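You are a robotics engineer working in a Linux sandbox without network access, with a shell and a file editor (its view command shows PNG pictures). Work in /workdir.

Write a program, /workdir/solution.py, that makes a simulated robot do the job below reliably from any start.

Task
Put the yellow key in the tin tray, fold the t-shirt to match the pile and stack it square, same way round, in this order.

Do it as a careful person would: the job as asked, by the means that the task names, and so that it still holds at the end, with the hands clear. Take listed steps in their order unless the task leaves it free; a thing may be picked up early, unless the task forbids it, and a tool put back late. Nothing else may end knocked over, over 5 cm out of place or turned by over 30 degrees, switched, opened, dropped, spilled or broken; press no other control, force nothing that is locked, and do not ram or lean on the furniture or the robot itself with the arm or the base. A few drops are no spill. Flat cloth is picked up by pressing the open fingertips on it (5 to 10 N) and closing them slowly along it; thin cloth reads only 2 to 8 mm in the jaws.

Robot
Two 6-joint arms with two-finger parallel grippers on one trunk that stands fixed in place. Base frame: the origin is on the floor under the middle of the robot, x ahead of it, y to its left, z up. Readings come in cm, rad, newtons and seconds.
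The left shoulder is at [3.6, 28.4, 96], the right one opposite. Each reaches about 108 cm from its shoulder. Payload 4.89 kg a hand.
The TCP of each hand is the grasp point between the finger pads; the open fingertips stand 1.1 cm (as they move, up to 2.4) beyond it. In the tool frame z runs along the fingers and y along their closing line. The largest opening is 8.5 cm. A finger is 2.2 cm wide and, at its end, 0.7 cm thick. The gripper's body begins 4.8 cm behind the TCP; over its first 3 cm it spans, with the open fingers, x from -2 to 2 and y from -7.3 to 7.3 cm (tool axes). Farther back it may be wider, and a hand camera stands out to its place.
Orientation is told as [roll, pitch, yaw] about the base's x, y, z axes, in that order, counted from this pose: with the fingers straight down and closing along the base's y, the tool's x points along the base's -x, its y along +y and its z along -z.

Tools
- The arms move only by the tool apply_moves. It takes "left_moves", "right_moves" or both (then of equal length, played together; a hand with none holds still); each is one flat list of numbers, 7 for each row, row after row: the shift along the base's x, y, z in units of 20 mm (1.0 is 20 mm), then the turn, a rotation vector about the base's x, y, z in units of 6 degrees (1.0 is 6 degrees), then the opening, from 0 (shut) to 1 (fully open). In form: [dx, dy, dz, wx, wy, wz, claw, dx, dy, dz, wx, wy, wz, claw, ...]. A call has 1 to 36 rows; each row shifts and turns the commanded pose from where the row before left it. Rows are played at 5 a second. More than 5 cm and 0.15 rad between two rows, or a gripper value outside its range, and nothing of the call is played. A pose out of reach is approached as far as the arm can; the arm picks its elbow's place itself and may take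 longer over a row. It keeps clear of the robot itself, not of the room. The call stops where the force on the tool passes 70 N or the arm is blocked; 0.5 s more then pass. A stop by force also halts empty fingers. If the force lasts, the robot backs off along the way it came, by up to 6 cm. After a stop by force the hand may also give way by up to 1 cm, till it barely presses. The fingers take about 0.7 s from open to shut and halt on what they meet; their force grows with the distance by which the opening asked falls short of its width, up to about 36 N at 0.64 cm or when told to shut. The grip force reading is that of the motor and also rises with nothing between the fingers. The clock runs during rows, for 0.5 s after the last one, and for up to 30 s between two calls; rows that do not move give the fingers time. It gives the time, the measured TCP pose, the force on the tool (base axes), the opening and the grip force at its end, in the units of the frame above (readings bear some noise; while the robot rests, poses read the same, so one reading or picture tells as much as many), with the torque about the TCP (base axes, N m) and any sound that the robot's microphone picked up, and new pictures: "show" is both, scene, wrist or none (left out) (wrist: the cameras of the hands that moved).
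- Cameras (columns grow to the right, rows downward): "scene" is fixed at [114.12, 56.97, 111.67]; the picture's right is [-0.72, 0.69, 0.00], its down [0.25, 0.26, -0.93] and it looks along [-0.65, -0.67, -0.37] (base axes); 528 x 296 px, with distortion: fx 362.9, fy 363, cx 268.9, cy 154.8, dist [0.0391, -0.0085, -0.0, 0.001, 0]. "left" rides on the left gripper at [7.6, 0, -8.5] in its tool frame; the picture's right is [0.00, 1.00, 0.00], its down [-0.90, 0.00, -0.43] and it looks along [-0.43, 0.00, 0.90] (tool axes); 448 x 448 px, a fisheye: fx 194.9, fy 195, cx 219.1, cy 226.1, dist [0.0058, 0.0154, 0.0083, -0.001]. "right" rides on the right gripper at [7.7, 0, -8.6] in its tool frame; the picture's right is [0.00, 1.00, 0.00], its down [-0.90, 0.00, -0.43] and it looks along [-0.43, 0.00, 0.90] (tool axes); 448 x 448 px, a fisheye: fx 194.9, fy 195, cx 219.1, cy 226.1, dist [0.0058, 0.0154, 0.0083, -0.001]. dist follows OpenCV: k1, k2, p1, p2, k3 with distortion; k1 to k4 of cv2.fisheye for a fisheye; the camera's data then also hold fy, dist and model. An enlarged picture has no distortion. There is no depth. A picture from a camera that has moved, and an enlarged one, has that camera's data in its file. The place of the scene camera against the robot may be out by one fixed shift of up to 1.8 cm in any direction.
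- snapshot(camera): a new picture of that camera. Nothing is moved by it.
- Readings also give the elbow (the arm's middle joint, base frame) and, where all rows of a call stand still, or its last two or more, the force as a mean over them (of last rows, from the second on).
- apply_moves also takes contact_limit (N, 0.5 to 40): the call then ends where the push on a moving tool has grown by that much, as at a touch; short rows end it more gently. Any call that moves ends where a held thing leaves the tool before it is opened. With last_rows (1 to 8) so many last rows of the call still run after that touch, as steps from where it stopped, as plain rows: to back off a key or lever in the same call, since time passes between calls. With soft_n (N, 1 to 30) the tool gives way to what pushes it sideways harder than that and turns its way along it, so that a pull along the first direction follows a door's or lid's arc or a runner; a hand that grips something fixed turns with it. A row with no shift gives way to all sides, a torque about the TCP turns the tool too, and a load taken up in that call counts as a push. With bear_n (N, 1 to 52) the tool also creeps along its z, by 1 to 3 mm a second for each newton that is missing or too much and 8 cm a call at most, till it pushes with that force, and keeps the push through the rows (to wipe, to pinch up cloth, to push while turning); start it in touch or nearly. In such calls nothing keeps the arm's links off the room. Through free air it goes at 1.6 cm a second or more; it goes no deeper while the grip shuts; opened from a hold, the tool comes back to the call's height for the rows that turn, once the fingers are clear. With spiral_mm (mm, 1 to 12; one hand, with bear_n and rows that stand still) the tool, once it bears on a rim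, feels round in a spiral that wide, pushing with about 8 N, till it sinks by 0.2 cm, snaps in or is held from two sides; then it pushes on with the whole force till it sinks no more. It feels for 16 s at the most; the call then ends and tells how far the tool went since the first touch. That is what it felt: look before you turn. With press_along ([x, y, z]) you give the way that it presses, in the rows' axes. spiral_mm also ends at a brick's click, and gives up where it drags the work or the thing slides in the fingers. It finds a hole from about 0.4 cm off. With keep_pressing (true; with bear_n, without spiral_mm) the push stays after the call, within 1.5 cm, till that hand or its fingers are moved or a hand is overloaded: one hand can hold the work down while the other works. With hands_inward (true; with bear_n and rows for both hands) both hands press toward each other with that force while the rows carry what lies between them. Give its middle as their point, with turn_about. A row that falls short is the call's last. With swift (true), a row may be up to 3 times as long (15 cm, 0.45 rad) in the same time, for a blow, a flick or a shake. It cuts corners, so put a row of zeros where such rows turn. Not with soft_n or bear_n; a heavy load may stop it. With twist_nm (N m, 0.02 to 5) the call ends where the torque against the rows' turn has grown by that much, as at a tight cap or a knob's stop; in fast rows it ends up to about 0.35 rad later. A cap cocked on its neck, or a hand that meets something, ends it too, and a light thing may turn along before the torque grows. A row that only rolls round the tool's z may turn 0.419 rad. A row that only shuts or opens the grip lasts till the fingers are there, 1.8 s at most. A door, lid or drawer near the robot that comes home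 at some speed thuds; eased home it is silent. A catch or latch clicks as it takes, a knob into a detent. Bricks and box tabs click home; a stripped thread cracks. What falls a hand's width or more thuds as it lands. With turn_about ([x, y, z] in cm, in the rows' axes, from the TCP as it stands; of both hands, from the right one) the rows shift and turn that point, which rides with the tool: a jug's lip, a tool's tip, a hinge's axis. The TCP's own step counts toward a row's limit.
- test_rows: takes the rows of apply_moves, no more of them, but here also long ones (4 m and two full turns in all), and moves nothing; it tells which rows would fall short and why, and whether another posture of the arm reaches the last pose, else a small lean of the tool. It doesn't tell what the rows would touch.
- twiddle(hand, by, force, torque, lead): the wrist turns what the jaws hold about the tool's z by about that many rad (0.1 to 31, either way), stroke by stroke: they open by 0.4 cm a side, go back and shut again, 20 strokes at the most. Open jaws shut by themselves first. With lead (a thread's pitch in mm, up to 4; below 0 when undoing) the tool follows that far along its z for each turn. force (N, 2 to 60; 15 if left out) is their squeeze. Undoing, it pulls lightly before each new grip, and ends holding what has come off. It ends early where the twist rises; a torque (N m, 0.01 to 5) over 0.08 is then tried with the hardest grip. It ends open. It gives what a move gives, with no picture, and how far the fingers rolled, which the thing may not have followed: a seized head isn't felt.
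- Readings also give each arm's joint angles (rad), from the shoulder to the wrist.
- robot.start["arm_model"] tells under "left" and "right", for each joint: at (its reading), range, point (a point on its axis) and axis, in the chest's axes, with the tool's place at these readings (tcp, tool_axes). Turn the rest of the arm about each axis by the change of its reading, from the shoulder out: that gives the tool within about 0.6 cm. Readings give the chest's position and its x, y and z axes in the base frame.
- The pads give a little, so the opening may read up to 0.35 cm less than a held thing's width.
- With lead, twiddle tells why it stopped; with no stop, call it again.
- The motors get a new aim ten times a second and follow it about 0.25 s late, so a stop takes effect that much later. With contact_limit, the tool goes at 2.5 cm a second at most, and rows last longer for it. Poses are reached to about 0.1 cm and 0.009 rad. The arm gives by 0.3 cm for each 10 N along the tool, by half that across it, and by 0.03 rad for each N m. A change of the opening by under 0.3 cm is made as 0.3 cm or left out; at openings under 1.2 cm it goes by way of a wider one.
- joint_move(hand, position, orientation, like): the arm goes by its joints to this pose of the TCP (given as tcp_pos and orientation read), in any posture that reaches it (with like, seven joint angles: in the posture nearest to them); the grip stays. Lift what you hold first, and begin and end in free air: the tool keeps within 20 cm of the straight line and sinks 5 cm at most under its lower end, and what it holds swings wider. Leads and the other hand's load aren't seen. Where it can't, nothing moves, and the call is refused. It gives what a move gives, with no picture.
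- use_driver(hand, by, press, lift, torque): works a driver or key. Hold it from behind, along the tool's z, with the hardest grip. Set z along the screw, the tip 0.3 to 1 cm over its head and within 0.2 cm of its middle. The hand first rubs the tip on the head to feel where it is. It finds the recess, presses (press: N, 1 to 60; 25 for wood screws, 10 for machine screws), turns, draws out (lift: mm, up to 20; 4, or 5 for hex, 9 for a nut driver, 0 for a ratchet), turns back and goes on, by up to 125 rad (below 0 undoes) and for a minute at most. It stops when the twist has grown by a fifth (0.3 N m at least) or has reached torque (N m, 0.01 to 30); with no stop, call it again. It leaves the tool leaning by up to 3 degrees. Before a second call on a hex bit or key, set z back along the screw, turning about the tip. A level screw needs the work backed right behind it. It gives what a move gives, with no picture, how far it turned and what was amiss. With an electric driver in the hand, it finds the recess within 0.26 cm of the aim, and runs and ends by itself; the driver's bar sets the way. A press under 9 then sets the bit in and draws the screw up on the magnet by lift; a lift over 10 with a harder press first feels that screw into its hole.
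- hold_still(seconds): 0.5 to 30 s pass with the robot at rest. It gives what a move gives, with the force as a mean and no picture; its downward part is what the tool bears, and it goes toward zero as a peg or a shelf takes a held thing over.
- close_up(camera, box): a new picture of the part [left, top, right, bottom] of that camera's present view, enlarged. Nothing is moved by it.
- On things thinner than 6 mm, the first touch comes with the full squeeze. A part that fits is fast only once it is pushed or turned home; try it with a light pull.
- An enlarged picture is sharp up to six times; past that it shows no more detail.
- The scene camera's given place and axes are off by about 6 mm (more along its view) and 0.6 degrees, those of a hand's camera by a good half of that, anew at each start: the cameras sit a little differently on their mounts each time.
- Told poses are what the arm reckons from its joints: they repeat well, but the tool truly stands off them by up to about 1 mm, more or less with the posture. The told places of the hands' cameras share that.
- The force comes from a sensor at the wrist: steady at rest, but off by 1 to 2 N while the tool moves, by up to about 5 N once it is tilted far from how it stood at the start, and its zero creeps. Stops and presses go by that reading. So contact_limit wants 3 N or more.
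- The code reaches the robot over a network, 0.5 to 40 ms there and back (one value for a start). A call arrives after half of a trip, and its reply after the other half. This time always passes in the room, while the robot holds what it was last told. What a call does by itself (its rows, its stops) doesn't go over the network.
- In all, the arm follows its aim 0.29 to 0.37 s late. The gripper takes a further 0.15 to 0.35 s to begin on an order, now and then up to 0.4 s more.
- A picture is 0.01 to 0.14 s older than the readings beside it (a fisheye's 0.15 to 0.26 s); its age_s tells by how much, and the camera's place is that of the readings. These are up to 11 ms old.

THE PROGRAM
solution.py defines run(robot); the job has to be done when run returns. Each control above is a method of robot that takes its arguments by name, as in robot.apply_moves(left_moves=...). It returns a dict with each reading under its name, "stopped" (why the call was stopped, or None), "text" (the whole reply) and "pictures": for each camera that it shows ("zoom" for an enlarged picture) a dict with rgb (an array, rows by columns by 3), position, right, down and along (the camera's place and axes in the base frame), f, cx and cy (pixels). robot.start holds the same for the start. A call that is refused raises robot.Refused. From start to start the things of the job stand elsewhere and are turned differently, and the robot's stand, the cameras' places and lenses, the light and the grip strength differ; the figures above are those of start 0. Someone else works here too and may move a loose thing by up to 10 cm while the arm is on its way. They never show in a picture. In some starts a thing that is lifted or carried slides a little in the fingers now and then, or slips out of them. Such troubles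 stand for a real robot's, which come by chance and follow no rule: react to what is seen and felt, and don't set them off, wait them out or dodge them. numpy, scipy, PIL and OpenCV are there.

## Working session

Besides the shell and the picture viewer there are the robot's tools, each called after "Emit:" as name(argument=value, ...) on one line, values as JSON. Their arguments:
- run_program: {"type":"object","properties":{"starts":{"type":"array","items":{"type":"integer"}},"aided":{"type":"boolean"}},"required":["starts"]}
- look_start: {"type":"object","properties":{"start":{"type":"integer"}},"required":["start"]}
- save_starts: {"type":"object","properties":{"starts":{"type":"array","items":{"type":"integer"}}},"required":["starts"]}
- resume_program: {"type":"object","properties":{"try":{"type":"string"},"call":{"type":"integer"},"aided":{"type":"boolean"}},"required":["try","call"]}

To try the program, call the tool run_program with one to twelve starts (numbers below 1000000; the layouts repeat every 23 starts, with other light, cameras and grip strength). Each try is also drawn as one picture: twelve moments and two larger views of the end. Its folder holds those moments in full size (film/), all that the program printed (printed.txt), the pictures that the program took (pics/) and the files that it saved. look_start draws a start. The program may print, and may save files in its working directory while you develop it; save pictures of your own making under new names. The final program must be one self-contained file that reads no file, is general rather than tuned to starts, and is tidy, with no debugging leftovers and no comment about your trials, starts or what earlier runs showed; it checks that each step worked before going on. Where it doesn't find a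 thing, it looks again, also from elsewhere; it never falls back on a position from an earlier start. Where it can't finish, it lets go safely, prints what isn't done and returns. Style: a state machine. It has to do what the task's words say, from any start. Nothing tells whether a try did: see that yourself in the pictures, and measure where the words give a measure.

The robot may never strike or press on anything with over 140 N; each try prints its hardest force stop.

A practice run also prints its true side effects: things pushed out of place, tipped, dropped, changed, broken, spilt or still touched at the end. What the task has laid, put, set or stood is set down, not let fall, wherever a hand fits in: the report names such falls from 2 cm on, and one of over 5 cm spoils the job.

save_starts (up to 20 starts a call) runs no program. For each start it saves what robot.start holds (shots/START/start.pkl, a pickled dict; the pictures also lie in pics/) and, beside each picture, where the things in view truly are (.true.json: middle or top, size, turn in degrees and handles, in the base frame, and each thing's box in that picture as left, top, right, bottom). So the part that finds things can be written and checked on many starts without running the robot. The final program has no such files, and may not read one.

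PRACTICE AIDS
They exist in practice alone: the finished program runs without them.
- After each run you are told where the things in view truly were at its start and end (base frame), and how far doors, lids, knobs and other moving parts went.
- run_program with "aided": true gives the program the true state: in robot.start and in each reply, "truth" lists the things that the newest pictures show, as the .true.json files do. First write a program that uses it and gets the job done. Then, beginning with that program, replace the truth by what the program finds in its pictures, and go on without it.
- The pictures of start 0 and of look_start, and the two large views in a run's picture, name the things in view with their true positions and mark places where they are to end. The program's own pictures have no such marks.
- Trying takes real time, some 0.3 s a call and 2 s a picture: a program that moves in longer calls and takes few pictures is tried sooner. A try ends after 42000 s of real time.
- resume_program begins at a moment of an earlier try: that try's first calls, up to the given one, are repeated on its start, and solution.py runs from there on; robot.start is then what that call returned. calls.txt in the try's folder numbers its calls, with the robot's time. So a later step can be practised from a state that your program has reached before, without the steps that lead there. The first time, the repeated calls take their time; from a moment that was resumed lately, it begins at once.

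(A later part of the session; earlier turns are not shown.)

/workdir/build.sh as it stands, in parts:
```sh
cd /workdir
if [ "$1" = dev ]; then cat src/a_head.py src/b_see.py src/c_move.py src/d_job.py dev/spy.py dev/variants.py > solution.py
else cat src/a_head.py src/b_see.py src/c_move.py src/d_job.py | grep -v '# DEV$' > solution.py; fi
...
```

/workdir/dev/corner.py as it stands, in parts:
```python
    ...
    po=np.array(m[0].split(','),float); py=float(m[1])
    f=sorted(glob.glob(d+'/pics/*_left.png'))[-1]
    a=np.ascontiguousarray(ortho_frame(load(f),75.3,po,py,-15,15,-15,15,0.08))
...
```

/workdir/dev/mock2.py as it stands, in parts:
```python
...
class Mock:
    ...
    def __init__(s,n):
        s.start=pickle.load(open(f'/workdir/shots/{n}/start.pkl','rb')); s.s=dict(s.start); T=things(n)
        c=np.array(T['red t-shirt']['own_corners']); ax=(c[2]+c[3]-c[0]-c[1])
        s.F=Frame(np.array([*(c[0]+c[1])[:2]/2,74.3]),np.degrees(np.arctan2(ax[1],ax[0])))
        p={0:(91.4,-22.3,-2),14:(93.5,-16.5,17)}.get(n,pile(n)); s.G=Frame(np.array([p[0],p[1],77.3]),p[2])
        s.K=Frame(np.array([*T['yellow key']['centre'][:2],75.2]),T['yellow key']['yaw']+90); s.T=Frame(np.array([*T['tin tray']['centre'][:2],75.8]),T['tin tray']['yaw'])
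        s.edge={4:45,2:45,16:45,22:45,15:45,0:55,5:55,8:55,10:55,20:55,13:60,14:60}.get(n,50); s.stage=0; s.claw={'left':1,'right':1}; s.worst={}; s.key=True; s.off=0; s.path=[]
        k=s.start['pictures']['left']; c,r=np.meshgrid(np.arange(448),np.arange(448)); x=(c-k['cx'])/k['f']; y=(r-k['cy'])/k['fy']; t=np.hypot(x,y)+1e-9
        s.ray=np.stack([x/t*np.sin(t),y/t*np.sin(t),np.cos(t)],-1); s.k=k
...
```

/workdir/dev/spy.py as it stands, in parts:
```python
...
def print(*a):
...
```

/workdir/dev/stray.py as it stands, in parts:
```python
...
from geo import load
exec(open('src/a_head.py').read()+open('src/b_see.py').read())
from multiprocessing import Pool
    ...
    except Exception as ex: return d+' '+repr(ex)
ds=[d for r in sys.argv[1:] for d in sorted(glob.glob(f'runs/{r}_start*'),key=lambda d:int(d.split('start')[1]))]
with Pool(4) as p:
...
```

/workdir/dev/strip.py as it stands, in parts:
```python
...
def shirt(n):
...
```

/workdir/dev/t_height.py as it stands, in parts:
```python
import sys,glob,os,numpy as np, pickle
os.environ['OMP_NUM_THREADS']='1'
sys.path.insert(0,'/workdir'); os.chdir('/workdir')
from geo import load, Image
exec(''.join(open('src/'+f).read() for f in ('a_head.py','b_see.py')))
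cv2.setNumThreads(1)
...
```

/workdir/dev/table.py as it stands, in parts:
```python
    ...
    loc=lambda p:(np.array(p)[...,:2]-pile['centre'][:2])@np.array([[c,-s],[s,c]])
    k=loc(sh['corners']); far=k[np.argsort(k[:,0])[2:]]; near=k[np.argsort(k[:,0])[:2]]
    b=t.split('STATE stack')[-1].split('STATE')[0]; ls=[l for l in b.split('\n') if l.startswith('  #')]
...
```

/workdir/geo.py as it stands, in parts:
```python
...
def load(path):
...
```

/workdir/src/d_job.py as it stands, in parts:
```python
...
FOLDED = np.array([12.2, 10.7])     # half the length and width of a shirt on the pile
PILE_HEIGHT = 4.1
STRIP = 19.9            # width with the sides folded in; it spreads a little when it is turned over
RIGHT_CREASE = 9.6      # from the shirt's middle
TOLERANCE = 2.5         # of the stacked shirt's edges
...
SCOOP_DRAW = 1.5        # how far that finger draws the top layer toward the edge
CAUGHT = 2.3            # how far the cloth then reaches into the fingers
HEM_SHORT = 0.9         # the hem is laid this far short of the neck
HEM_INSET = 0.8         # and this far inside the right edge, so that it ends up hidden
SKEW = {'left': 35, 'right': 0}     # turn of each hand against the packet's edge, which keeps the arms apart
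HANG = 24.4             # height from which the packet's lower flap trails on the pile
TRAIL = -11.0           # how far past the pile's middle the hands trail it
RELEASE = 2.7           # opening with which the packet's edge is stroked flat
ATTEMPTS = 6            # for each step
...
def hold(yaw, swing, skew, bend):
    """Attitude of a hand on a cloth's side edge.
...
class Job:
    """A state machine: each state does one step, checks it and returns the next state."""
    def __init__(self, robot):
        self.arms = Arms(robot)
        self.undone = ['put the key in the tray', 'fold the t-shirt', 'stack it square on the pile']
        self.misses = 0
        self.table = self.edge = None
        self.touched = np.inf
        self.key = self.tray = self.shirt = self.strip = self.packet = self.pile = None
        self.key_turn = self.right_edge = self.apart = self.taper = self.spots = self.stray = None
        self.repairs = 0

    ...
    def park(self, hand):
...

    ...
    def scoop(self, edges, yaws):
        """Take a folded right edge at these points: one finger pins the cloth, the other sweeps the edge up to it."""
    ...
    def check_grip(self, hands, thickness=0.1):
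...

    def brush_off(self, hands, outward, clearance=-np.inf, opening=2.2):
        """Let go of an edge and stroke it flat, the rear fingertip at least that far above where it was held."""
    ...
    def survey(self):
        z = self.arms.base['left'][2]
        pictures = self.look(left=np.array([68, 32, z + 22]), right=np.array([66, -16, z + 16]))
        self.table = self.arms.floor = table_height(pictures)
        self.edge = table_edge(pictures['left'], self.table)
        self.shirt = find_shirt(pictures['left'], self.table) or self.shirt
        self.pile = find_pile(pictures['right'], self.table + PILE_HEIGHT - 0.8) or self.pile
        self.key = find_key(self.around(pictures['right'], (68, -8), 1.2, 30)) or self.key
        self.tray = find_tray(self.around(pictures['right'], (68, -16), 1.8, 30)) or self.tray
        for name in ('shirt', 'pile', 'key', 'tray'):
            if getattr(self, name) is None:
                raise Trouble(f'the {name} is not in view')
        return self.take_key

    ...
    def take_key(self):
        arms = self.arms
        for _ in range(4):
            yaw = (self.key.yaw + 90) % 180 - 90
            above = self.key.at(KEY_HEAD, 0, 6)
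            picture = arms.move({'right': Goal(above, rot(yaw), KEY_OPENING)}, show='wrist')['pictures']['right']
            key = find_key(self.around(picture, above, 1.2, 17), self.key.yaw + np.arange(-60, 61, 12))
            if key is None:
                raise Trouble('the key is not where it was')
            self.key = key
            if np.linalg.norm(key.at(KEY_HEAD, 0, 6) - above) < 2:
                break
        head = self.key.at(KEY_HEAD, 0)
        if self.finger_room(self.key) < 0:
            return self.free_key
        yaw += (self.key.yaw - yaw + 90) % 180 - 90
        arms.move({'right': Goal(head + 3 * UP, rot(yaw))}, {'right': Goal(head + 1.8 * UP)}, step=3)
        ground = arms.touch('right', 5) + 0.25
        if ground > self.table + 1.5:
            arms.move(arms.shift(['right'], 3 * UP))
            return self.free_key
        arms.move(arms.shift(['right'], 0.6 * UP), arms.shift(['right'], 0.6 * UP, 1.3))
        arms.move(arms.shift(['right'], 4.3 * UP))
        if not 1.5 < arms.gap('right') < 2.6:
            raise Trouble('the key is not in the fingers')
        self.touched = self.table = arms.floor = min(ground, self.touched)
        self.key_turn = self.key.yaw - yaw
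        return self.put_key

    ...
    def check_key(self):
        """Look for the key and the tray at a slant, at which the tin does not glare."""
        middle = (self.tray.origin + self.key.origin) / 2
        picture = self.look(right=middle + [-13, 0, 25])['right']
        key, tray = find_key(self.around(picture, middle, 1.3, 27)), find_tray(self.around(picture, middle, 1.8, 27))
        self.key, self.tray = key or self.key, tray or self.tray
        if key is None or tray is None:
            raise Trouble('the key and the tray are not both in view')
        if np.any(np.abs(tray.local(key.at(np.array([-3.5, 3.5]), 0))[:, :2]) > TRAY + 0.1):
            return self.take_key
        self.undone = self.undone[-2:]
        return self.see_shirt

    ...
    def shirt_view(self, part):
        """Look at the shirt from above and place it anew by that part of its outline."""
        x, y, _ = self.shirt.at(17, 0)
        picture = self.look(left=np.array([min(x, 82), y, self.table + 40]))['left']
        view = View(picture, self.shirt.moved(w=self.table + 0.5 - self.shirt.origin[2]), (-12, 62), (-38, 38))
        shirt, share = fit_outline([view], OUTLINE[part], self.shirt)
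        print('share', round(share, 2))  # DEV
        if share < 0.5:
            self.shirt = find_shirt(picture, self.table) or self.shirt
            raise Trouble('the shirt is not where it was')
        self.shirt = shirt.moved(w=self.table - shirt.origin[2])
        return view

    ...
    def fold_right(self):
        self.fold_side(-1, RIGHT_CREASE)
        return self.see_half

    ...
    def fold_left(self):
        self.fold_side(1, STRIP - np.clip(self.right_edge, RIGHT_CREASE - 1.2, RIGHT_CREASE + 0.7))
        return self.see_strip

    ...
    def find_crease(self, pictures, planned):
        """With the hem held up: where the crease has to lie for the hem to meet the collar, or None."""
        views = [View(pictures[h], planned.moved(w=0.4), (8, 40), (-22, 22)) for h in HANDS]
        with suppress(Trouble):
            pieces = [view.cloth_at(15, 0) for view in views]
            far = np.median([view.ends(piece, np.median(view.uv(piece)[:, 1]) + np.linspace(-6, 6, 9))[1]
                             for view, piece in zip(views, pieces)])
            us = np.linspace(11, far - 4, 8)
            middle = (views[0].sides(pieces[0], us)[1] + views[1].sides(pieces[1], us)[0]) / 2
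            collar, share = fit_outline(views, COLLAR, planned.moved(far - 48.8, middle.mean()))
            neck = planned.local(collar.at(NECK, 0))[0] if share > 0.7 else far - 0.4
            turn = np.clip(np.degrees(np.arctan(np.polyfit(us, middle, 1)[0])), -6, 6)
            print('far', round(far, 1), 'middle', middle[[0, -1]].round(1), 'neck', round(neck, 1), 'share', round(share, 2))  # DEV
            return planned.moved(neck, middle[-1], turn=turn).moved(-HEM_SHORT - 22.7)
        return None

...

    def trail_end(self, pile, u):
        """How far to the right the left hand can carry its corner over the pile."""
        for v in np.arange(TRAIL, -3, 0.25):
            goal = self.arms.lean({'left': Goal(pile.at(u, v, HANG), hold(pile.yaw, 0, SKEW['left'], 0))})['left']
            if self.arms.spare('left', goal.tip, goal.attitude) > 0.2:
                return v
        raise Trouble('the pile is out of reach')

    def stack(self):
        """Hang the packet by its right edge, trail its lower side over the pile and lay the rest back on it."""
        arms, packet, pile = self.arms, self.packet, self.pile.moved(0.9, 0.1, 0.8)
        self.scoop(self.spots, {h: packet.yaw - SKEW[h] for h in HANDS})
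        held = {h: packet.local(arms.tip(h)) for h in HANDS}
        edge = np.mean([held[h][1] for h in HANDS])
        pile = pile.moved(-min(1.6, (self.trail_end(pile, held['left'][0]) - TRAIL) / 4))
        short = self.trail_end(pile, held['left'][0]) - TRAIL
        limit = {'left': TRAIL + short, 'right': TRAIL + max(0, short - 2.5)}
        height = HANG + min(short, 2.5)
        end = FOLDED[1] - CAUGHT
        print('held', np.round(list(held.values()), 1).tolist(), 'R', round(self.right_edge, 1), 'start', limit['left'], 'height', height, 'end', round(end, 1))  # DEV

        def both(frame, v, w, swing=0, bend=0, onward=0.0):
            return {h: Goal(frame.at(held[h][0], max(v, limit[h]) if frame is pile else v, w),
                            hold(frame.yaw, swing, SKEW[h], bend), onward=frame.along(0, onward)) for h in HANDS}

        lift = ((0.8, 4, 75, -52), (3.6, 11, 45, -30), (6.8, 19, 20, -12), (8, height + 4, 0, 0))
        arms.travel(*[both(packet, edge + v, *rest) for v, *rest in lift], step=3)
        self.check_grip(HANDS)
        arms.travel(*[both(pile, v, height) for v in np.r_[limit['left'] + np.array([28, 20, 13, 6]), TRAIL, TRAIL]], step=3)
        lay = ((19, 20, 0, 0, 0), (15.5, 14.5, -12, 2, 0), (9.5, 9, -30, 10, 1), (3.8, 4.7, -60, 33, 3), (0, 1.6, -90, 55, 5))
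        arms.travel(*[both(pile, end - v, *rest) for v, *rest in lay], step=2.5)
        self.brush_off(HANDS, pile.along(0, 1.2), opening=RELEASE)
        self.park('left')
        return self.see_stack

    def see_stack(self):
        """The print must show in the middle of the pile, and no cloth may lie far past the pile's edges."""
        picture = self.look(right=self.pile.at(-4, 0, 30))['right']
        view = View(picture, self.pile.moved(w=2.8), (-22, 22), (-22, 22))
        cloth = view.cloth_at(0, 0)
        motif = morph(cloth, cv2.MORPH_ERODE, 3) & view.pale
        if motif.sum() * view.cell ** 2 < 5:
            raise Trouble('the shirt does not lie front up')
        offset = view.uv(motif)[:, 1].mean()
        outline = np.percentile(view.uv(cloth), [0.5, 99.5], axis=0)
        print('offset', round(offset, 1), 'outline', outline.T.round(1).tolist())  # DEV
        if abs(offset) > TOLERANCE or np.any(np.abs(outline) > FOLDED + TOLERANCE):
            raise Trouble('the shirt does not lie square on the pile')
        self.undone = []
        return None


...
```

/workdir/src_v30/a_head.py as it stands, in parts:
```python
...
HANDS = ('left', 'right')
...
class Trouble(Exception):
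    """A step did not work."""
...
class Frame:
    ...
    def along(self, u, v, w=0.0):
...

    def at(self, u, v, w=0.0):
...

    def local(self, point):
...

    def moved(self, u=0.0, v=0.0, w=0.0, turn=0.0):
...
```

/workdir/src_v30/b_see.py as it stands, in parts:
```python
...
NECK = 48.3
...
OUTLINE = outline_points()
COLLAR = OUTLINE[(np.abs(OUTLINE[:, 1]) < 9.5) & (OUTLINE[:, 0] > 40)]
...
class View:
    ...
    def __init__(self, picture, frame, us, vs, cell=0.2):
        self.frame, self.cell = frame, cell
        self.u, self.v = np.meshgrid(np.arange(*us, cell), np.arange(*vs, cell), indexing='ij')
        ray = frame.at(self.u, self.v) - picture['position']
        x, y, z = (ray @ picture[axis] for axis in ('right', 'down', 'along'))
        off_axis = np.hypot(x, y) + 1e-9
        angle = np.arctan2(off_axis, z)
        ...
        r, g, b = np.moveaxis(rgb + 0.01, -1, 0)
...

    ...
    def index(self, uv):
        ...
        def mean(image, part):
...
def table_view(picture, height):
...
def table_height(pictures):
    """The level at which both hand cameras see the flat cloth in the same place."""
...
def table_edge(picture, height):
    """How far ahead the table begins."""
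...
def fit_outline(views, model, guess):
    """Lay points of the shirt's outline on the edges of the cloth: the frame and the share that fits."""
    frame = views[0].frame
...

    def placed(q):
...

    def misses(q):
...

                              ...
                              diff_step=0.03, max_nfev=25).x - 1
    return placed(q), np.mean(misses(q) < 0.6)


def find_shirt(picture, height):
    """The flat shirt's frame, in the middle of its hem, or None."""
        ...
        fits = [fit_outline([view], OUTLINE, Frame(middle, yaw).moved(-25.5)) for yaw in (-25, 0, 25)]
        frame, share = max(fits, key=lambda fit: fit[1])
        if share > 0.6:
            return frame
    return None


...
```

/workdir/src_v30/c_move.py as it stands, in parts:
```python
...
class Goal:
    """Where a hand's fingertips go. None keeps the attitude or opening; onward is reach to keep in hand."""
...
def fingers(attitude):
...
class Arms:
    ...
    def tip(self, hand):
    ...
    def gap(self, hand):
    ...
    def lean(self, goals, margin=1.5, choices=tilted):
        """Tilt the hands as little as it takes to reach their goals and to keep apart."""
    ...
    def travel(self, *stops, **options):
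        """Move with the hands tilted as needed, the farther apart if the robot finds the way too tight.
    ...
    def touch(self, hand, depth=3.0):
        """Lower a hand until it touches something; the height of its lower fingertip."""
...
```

View /workdir/view/b.png

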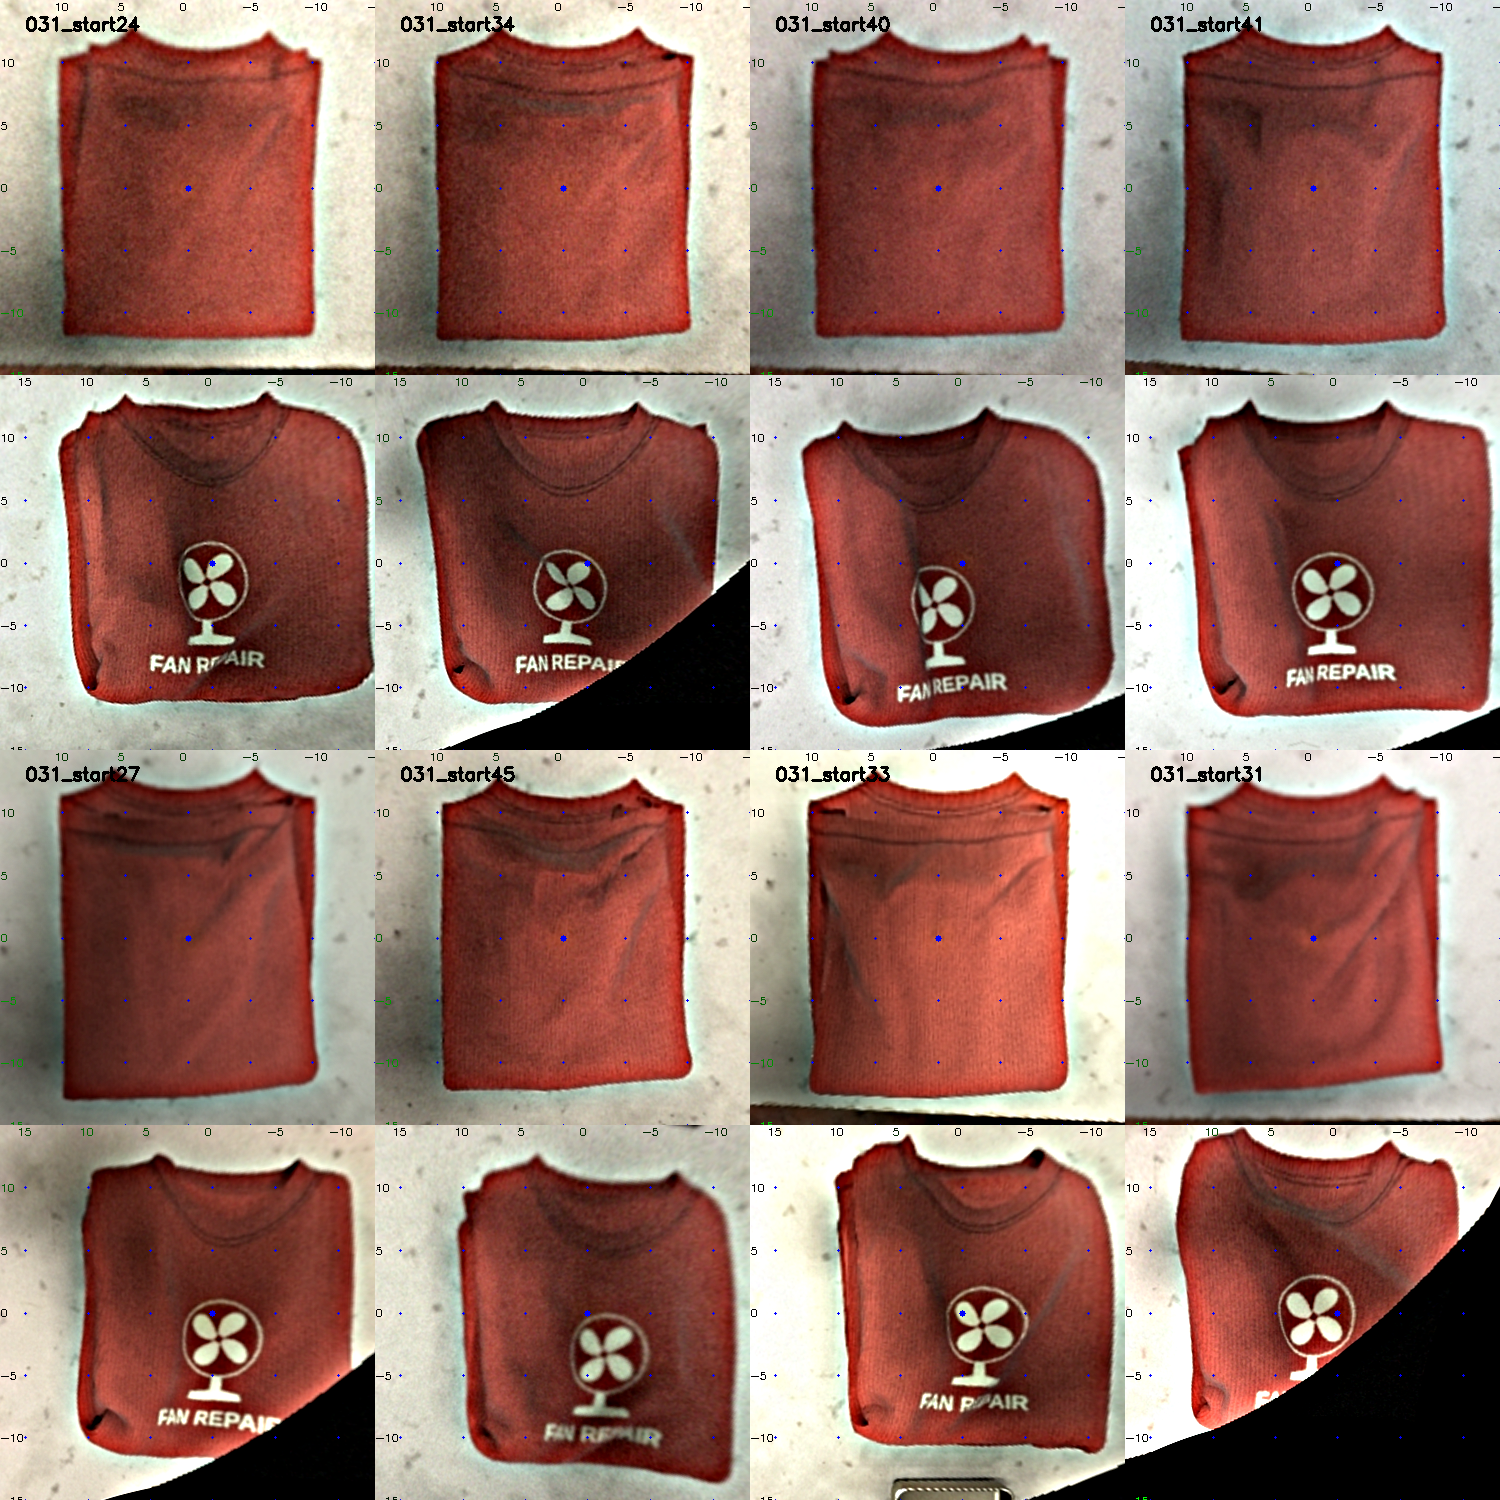

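```bash
cd /workdir && python3 - <<'EOF'
import pickle,numpy as np,re
from scipy.spatial.transform import Rotation as Rot
rows=pickle.load(open('/tmp/rows.pkl','rb'))
for r in rows:
    run,n=r['n'].split('/'); t=open(f'runs/{run}_start{n}/log.txt').read()
    b=t.split('STATE stack')[-1].split('STATE')[0]; ls=[l for l in b.split('\n') if l.startswith('  #')]
    for key,l in (('t',ls[-5]),('e',ls[-4])):
        for h,o in zip('lr',re.findall(r'o=(\[.*?\])',l)):
            f=Rot.from_euler('z',-r['yaw'],degrees=True).apply(Rot.from_euler('xyz',eval(o),degrees=True).apply([0,0,-1])); r[key+h]=f[1]
    r['start']=float(re.findall(r'start (\S+)',b)[0]); r['dFL']=r['FL']-r['end']; r['dNL']=r['NL']-r['end']; r['doff']=r['off']-r['end']
rows=[r for r in rows if r['n'] not in ('029/3','030/24','030/47','030/70','029/1')]
def fit(y,xs):
    X=np.array([[1]+[r[x] for x in xs] for r in rows]); Y=np.array([r[y] for r in rows])
    c=np.linalg.lstsq(X,Y,rcond=None)[0]; res=Y-X@c
    se=np.sqrt(np.diag(np.linalg.inv(X.T@X)))*res.std()
    print(y,'sd %.2f -> %.2f'%(Y.std(),res.std()),' '.join('%s %.2f(%.2f)'%z for z in zip(['c']+xs,c,se)))
fit('dFL',['gr']); fit('dFL',['gr','er']); fit('dFL',['gr','er','R']); fit('dFL',['gr','er','R','w5','gl'])
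fit('dNL',['gl']); fit('dNL',['gl','el','gr','er'])
fit('FR',['gr']); fit('FR',['tr','tl']); fit('FR',['tr','tl','er','gr','end','start']); fit('FR',['er','gr','end','w5'])
fit('NR',['tl','tr','gl','start']); fit('NR',['tl','er','gl','w0'])
fit('doff',['gr','gl','er','R']); fit('top',['gr','gl','er','tr','R'])
for r in sorted(rows,key=lambda r:r['FR']): print('%-7s L%-2d'%(r['n'],r['lay']),np.round([r[k] for k in 'yaw tl tr el er start FR NR top off'.split()],2).tolist())
EOF
```

```text
dFL sd 1.22 -> 0.85 c -1.10(0.62) gr 5.91(0.91)
dFL sd 1.22 -> 0.82 c -1.11(0.60) gr 6.38(0.92) er 1.30(0.77)
dFL sd 1.22 -> 0.80 c 1.36(2.17) gr 6.15(0.93) er 1.40(0.76) R -0.24(0.20)
dFL sd 1.22 -> 0.78 c -4.01(4.51) gr 5.67(1.07) er 1.52(0.76) R -0.40(0.24) w5 0.37(0.25) gl -0.55(1.71)
dNL sd 0.67 -> 0.65 c 0.01(0.67) gl 2.01(1.09)
dNL sd 0.67 -> 0.55 c 1.83(1.20) gl 1.44(1.08) el 3.05(2.10) gr 0.70(0.72) er 1.72(0.53)
FR sd 0.76 -> 0.71 c -10.01(0.52) gr -1.69(0.77)
FR sd 0.76 -> 0.59 c -10.63(0.15) tr 0.99(2.01) tl 1.70(0.38)
FR sd 0.76 -> 0.47 c -18.55(3.50) tr 1.06(1.60) tl 0.48(0.40) er 2.04(0.51) gr 0.24(0.58) end 0.59(0.38) start -0.28(0.10)
FR sd 0.76 -> 0.54 c -22.04(4.57) er 2.18(0.53) gr -1.29(0.65) end 0.51(0.44) w5 0.39(0.15)
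NR sd 1.47 -> 0.98 c -5.27(2.63) tl 3.69(0.73) tr 1.08(3.48) gl -5.06(1.79) start 0.00(0.19)
NR sd 1.47 -> 0.94 c -2.59(3.94) tl 3.21(0.63) er 1.70(0.93) gl -4.77(1.59) w0 -0.13(0.20)
doff sd 1.02 -> 0.70 c -1.09(2.41) gr 2.00(0.91) gl 0.23(1.51) er 2.92(0.68) R -0.84(0.20)
top sd 0.47 -> 0.38 c 84.32(1.31) gr -0.50(0.49) gl -1.07(0.86) er 1.05(0.37) tr 2.59(1.30) R -0.10(0.11)
028/18  L18 [-1.0, -0.63, -0.0, -0.53, -0.33, -9.75, -12.64, -12.37, 81.9, -0.6]
030/36  L13 [-8.0, -0.6, 0.03, -0.52, -0.22, -9.75, -12.42, -9.88, 82.4, -0.8]
029/18  L18 [-1.0, -0.61, -0.0, -0.53, -0.25, -9.5, -12.35, -12.4, 81.7, 0.0]
031/36  L13 [-8.0, -0.6, 0.05, -0.58, -0.28, -9.0, -12.23, -12.05, 82.2, -0.5]
029/17  L17 [6.0, -0.65, -0.05, -0.53, -0.23, -7.0, -12.08, -10.43, 81.7, 0.5]
028/7   L7  [6.0, -0.13, -0.0, -0.52, -0.47, -11.0, -12.04, -10.14, 81.8, -0.5]
028/1   L1  [10.0, -0.23, -0.03, -0.48, -0.41, -11.0, -11.95, -7.63, 82.7, -0.3]
030/37  L14 [17.0, -0.71, -0.14, -0.68, -0.3, -11.0, -11.74, -10.07, 81.6, -0.5]
031/45  L22 [13.0, -0.66, -0.02, -0.47, -0.57, -11.0, -11.72, -9.77, 81.8, -0.7]
031/24  L1  [10.0, -0.3, -0.04, -0.53, -0.37, -11.0, -11.71, -10.09, 81.6, 1.2]
031/33  L10 [0.0, -0.2, 0.0, -0.52, -0.4, -11.0, -11.6, -10.4, 81.7, -0.4]
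029/16  L16 [14.0, -0.55, 0.0, -0.47, -0.57, -11.0, -11.56, -9.3, 82.2, -0.3]
031/40  L17 [6.0, -0.64, -0.03, -0.49, -0.16, -6.75, -11.52, -10.31, 81.9, 1.8]
031/41  L18 [-1.0, -0.63, 0.01, -0.48, -0.26, -9.5, -11.51, -9.79, 82.2, 0.9]
029/7   L7  [6.0, -0.13, -0.02, -0.53, -0.47, -11.0, -11.37, -9.89, 82.3, -0.1]
028/13  L13 [-8.0, -0.59, 0.05, -0.57, -0.28, -9.75, -11.37, -12.11, 81.9, -0.3]
030/26  L3  [-10.0, -0.0, 0.0, -0.49, -0.04, -11.0, -11.3, -8.25, 82.4, -1.3]
028/14  L14 [17.0, -0.69, -0.14, -0.6, -0.21, -11.0, -11.25, -10.55, 82.1, -1.4]
028/6   L6  [-2.0, -0.1, 0.07, -0.53, -0.26, -11.0, -11.13, -9.5, 82.0, -1.5]
031/27  L4  [-17.0, -0.07, 0.0, -0.48, -0.2, -11.0, -11.11, -9.33, 82.5, -0.1]
028/19  L19 [4.0, -0.32, 0.07, -0.54, -0.42, -11.0, -10.98, -9.12, 81.7, -0.8]
030/25  L2  [-11.0, -0.0, -0.0, -0.47, -0.26, -11.0, -10.97, -9.2, 82.9, -0.7]
029/0   L0  [-2.0, -0.34, 0.01, -0.48, -0.13, -11.0, -10.97, -9.15, 81.9, -0.0]
029/12  L12 [10.0, -0.25, -0.04, -0.48, -0.37, -11.0, -10.94, -9.99, 81.9, 1.2]
030/23  L0  [-2.0, -0.39, -0.0, -0.53, -0.19, -11.0, -10.91, -10.61, 81.5, -1.3]
028/9   L9  [-18.0, -0.02, 0.07, -0.47, 0.03, -11.0, -10.89, -8.14, 82.4, 0.2]
031/47  L1  [10.0, -0.2, 0.12, -0.49, -0.43, -11.0, -10.87, -9.11, 82.0, 1.1]
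030/49  L3  [-10.0, -0.0, 0.02, -0.48, -0.07, -11.0, -10.8, -10.08, 81.7, 0.4]
031/38  L15 [-17.0, -0.0, 0.0, -0.47, -0.2, -11.0, -10.79, -8.56, 82.5, 0.8]
030/46  L0  [-2.0, -0.34, 0.02, -0.47, -0.13, -11.0, -10.74, -10.36, 81.9, 1.3]
029/2   L2  [-11.0, -0.0, 0.0, -0.47, -0.2, -11.0, -10.69, -8.07, 82.0, -1.7]
029/6   L6  [-2.0, -0.12, 0.02, -0.52, -0.26, -11.0, -10.64, -8.0, 81.6, 0.0]
029/21  L21 [10.0, -0.6, 0.08, -0.49, -0.3, -11.0, -10.62, -9.97, 83.0, 0.4]
028/21  L21 [10.0, -0.6, -0.05, -0.5, -0.32, -11.0, -10.46, -9.15, 81.7, 0.4]
030/32  L9  [-18.0, -0.0, 0.03, -0.47, -0.03, -11.0, -10.42, -8.23, 82.4, 0.6]
031/34  L11 [-20.0, 0.01, 0.0, -0.47, -0.09, -11.0, -10.15, -8.55, 82.9, 2.1]
030/28  L5  [-13.0, -0.01, 0.05, -0.48, 0.18, -11.0, -10.06, -8.16, 82.6, 1.7]
028/2   L2  [-11.0, -0.0, 0.0, -0.47, -0.2, -11.0, -9.9, -6.76, 82.6, -1.6]
028/20  L20 [-24.0, -0.02, 0.0, -0.48, -0.05, -11.0, -9.75, -6.74, 82.7, -0.3]
031/31  L8  [-16.0, 0.02, 0.07, -0.47, 0.3, -11.0, -9.1, -5.41, 83.6, 2.6]
```

```bash
cd /workdir && rm -rf src_v31 && cp -r src src_v31 && python3 - <<'EOF'
def edit(p,pairs):
    s=open(p).read()
    for a,b in pairs:
        assert s.count(a)==1,(s.count(a),a)
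        s=s.replace(a,b)
    open(p,'w').write(s)
edit('src/b_see.py',[
('''    """Lay points of the shirt's outline on the edges of the cloth: the frame and the share that fits."""''',
 '''    """Lay points of the shirt's outline on the edges of the cloth: the frame, and by how much each point misses."""'''),
("    return placed(q), np.mean(misses(q) < 0.6)\n","    return placed(q), misses(q)\n"),
("""        frame, share = max(fits, key=lambda fit: fit[1])
        if share > 0.6:
            return frame
    return None
""","""        frame, misses = min(fits, key=lambda fit: np.median(fit[1]))
        if np.median(misses) < 1.2:
            return frame
    return None


def outline_height(picture, shirt):
    \"\"\"The level at which the flat shirt's outline has its right size.\"\"\"
    return min(shirt.origin[2] + np.arange(-2.4, 2.5, 0.4),
               key=lambda height: np.minimum(fit_outline([table_view(picture, height)], OUTLINE, shirt)[1], 1.5).mean())
"""),
])
edit('src/d_job.py',[
("STRIP = 19.9 ","STRIP = 20.4 "),("RIGHT_CREASE = 9.6 ","RIGHT_CREASE = 10.0"),
("CAUGHT = 2.3            # how far the cloth then reaches into the fingers\n","LEVER = 2.0             # how far past the fingertips held cloth keeps their direction\n"),
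("""        self.table = self.arms.floor = table_height(pictures)
        self.edge = table_edge(pictures['left'], self.table)
        self.shirt = find_shirt(pictures['left'], self.table) or self.shirt
""","""        height = table_height(pictures)
        self.shirt = find_shirt(pictures['left'], height)
        if self.shirt is None:
            raise Trouble('the shirt is not in view')
        self.table = self.arms.floor = (height + outline_height(pictures['left'], self.shirt)) / 2
        print('table', round(height, 1), round(self.table, 1))  # DEV
        self.edge = table_edge(pictures['left'], self.table)
"""),
("for name in ('shirt', 'pile', 'key', 'tray'):","for name in ('pile', 'key', 'tray'):"),
("arms.touch('right', 5) + 0.25","arms.touch('right', 6) + 0.25"),
("""        shirt, share = fit_outline([view], OUTLINE[part], self.shirt)
        print('share', round(share, 2))  # DEV
        if share < 0.5:
""","""        shirt, misses = fit_outline([view], OUTLINE[part], self.shirt)
        print('share', round(np.mean(misses < 1.5), 2))  # DEV
        if np.mean(misses < 1.5) < 0.7:
"""),
("""            collar, share = fit_outline(views, COLLAR, planned.moved(far - 48.8, middle.mean()))
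            neck = planned.local(collar.at(NECK, 0))[0] if share > 0.7 else far - 0.4
""","""            collar, misses = fit_outline(views, COLLAR, planned.moved(far - 48.8, middle.mean()))
            neck = planned.local(collar.at(NECK, 0))[0] if np.mean(misses < 0.6) > 0.7 else far - 0.4
"""),
("'share', round(share, 2))  # DEV\n            return","'share', round(np.mean(misses < 0.6), 2))  # DEV\n            return"),
])
s=open('src/d_job.py').read()
old=s[s.index("    def stack(self):"):s.index("    def see_stack(self):")]
new='''    def on_edge(self, frame, vs, w, swing=0, bend=0, onward=0.0):
        return {h: Goal(frame.at(self.held[h][0], vs[h], w), hold(frame.yaw, swing, SKEW[h], bend), onward=frame.along(0, onward))
                for h in HANDS}

    def over_pile(self, pile, limits, v, w, swing=0, *rest):
        """A stop that brings the packet's edge to v, allowing for the cloth in each hand and for its lean."""
        caught = {h: np.clip(6 * self.arms.gap(h) - 1.85, 1.4, 4) for h in HANDS}
        vs = {h: v - np.interp(swing, [-90, 0], [caught[h], LEAD[h]]) for h in HANDS}
        plain = self.on_edge(pile, {h: max(vs[h], limits[h]) for h in HANDS}, w, swing, *rest)
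        for hand, goal in self.arms.lean(plain).items():
            vs[hand] -= LEVER * (fingers(goal.attitude) - fingers(plain[hand].attitude)) @ pile.along(0, 1)
        return self.on_edge(pile, {h: max(vs[h], limits[h]) for h in HANDS}, w, swing, *rest)

    def stack(self):
        """Hang the packet by its right edge, trail its lower side over the pile and lay the rest back on it."""
        arms, packet, pile = self.arms, self.packet, self.pile.moved(0.8, 0.1, 0.8)
        self.scoop(self.spots, {h: packet.yaw - SKEW[h] for h in HANDS})
        self.held = {h: packet.local(arms.tip(h)) for h in HANDS}
        edge = np.mean([self.held[h][1] for h in HANDS])
        pile = pile.moved(-np.clip((self.trail_end(pile) - TRAIL) / 4, 0, 1.6))
        reached = self.trail_end(pile)
        limits = {'left': reached, 'right': reached - 2.5}
        height = HANG + np.clip(reached - TRAIL, 0, 2.5)
        print('held', np.round(list(self.held.values()), 1).tolist(), 'R', round(self.right_edge, 1), 'start', round(reached, 1), 'height', round(height, 1), 'end 8.4')  # DEV
        lift = ((0.8, 4, 75, -52), (3.6, 11, 45, -30), (6.8, 19, 20, -12), (8, height + 4, 0, 0))
        arms.travel(*[self.on_edge(packet, dict.fromkeys(HANDS, edge + v), *rest) for v, *rest in lift], step=3)
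        self.check_grip(HANDS)
        trail = np.r_[max(reached, TRAIL) + np.array([28, 20, 13, 6]), TRAIL, TRAIL]
        arms.travel(*[self.over_pile(pile, limits, v, height) for v in trail], step=3)
        lay = ((-10.6, 20, 0, 0, 0), (-6.8, 14.5, -12, 2, 0), (-0.3, 9, -30, 10, 1), (6.1, 4.7, -60, 33, 3), (FOLDED[1], 1.6, -90, 55, 5))
        arms.travel(*[self.over_pile(pile, limits, *stop) for stop in lay], step=2.5)
        print('laid', [pile.local(arms.tip(h))[1].round(1) for h in HANDS], [arms.gap(h) for h in HANDS])  # DEV
        self.brush_off(HANDS, pile.along(0, 1.2), opening=RELEASE)
        self.park('left')
        return self.see_stack

'''
s=s.replace(old,new); open('src/d_job.py','w').write(s)
edit('src/d_job.py',[
("""    def trail_end(self, pile, u):
""","""    def trail_end(self, pile):
"""),
("""        for v in np.arange(TRAIL, -3, 0.25):
            goal = self.arms.lean({'left': Goal(pile.at(u, v, HANG), hold(pile.yaw, 0, SKEW['left'], 0))})['left']
""","""        for v in np.arange(TRAIL - 1, -3, 0.25):
            goal = self.arms.lean({'left': self.on_edge(pile, dict.fromkeys(HANDS, v), HANG)['left']})['left']
"""),
("RELEASE = 2.7 ","LEAD = {'left': 0.8, 'right': 0.0}  # and how much farther each hand goes\nRELEASE = 2.7 "),
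("self.spots = self.stray = None","self.spots = self.stray = self.held = None"),
])
EOF
cat > dev/t_share.py <<'EOF'
import sys,glob,os,numpy as np,io,contextlib,re,time
os.environ['OMP_NUM_THREADS']='1'
sys.path.insert(0,'/workdir'); os.chdir('/workdir')
from geo import load
exec(''.join(open('src/'+f).read() for f in ('a_head.py','b_see.py','c_move.py','d_job.py')))
cv2.setNumThreads(1)
from multiprocessing import Pool
def L(f):
    p=load(f)
    for k in ('position','right','down','along'): p[k]=np.array(p[k])
    return p
class A: base={'left':[0,0,96.]}; floor=0
def one(d):
    fs=sorted(glob.glob(d+'/pics/*_left.png'))
    J=Job.__new__(Job); J.arms=A(); J.repairs=J.misses=0; J.pile=J.key=J.tray=None; J.park=lambda h:None
    o=io.StringIO(); t=time.time()
    with contextlib.redirect_stdout(o):
        J.look=lambda **k:{h:L(fs[1].replace('left',h)) for h in HANDS}
        try: J.survey()
        except Trouble as e: print('TROUBLE',e)
        print('%.1fs'%(time.time()-t))
        J.table=74.2
        for f,n in zip([f for f in fs if not os.path.exists(f.replace('left','right'))],('see_shirt','see_half','see_half','see_strip') if 'corner' in open(d+'/log.txt').read().replace("'corners'",'').replace('own_corners','') else ('see_shirt','see_half','see_strip')):
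            J.look=lambda **k:{'left':L(f)}
            try: print('->'+getattr(J,n)().__name__)
            except Trouble as e: print('TROUBLE',e)
    return d[5:]+' '+' '.join(l for l in o.getvalue().split('\n') if not l.startswith(('right edge','edges','past'))).replace('share ','').replace('->fold_','>')
ds=[d for r in sys.argv[1:] for d in sorted(glob.glob(f'runs/{r}_start*'))]
with Pool(2) as p:
    for r in p.map(one,ds): print(r)
EOF
python3 dev/t_share.py 028 030 031
```

```text
028_start0 table 74.3 73.8 2.4s 0.99 >right 1.0 >left 0.56 TROUBLE the shirt is not where it was 
028_start1 table 74.6 74.3 2.4s 1.0 >right 1.0 >left 1.0 >hem 
028_start13 table 73.1 73.6 2.3s 1.0 >right 1.0 >left 1.0 >hem 
028_start14 table 74.3 74.4 2.3s 1.0 >right 1.0 >left 1.0 >hem 
028_start18 table 74.6 74.3 2.3s 1.0 >right 1.0 >left 0.88 >hem 
028_start19 table 73.4 73.9 2.5s 1.0 >right 1.0 >left 1.0 >hem 
028_start2 table 75.1 75.0 2.6s 1.0 >right 1.0 >left 1.0 >hem 
028_start20 table 74.0 74.3 2.6s 1.0 >right 1.0 >left 1.0 >hem 
028_start21 table 74.9 74.8 2.4s 1.0 >right 1.0 >left 1.0 >hem 
028_start6 table 74.3 74.2 2.5s 1.0 >right 1.0 >left 1.0 >hem 
028_start7 table 74.0 74.1 2.4s 1.0 >right 1.0 >left 1.0 >hem 
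028_start9 table 74.6 74.9 2.5s 1.0 >right 1.0 >left 1.0 >hem 
030_start23 table 73.4 73.9 2.5s 1.0 >right 1.0 >left 1.0 >hem 
030_start24 table 74.0 73.9 2.5s 1.0 >right 1.0 >right_corner 0.84 >hem 
030_start25 table 74.3 73.8 2.5s 0.99 >right 1.0 >left 0.59 TROUBLE the shirt is not where it was 
030_start26 table 74.6 74.3 2.5s 1.0 >right 1.0 >left 1.0 >hem 
030_start28 table 73.7 74.0 2.5s 1.0 >right 1.0 >left 1.0 >hem 
030_start32 table 75.1 74.6 2.5s 1.0 >right 1.0 >left 1.0 >hem 
030_start36 table 74.0 73.7 2.4s 1.0 >right 1.0 >left 1.0 >hem 
030_start37 table 73.1 73.6 2.5s 1.0 >right 1.0 >left 1.0 >hem 
030_start46 table 74.9 74.4 2.6s 1.0 >right 1.0 >left 1.0 >hem 
030_start47 table 74.3 74.2 2.6s 1.0 >right 1.0 >right_corner 1.0 >hem 
030_start49 table 74.6 74.3 2.6s 1.0 >right 1.0 >left 1.0 >hem 
030_start70 table 74.0 73.9 2.6s 1.0 >right 1.0 >right_corner 0.97 >hem 
031_start24 table 74.0 73.9 2.6s 1.0 >right 1.0 >right_corner 1.0 >left 0.91 >hem 
031_start27 table 74.6 74.7 2.5s 1.0 >right 1.0 >left 1.0 >hem 
031_start31 table 74.3 74.0 2.5s 1.0 >right 1.0 >left 0.97 >hem 
031_start33 table 73.1 73.8 TROUBLE the key is not in view 2.4s 1.0 >right 1.0 >left 1.0 >hem 
031_start34 table 74.3 74.2 2.6s 1.0 >right 1.0 >left 1.0 >hem 
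031_start36 table 74.0 73.9 2.5s 1.0 >right 1.0 >left 0.94 >hem 
031_start38 table 75.1 74.6 2.6s 1.0 >right 1.0 >left 1.0 >hem 
031_start40 table 73.7 73.6 2.5s 1.0 >right 1.0 >left 0.84 >hem 
031_start41 table 74.3 74.4 2.5s 1.0 >right 1.0 >left 1.0 >hem 
031_start45 table 74.3 74.0 2.6s 1.0 >right 1.0 >left 1.0 >hem 
031_start47 table 74.3 74.2 2.5s 1.0 >right 1.0 >right_corner 1.0 >left 1.0 >hem 
031_start93 table 75.7 74.6 2.5s 
```

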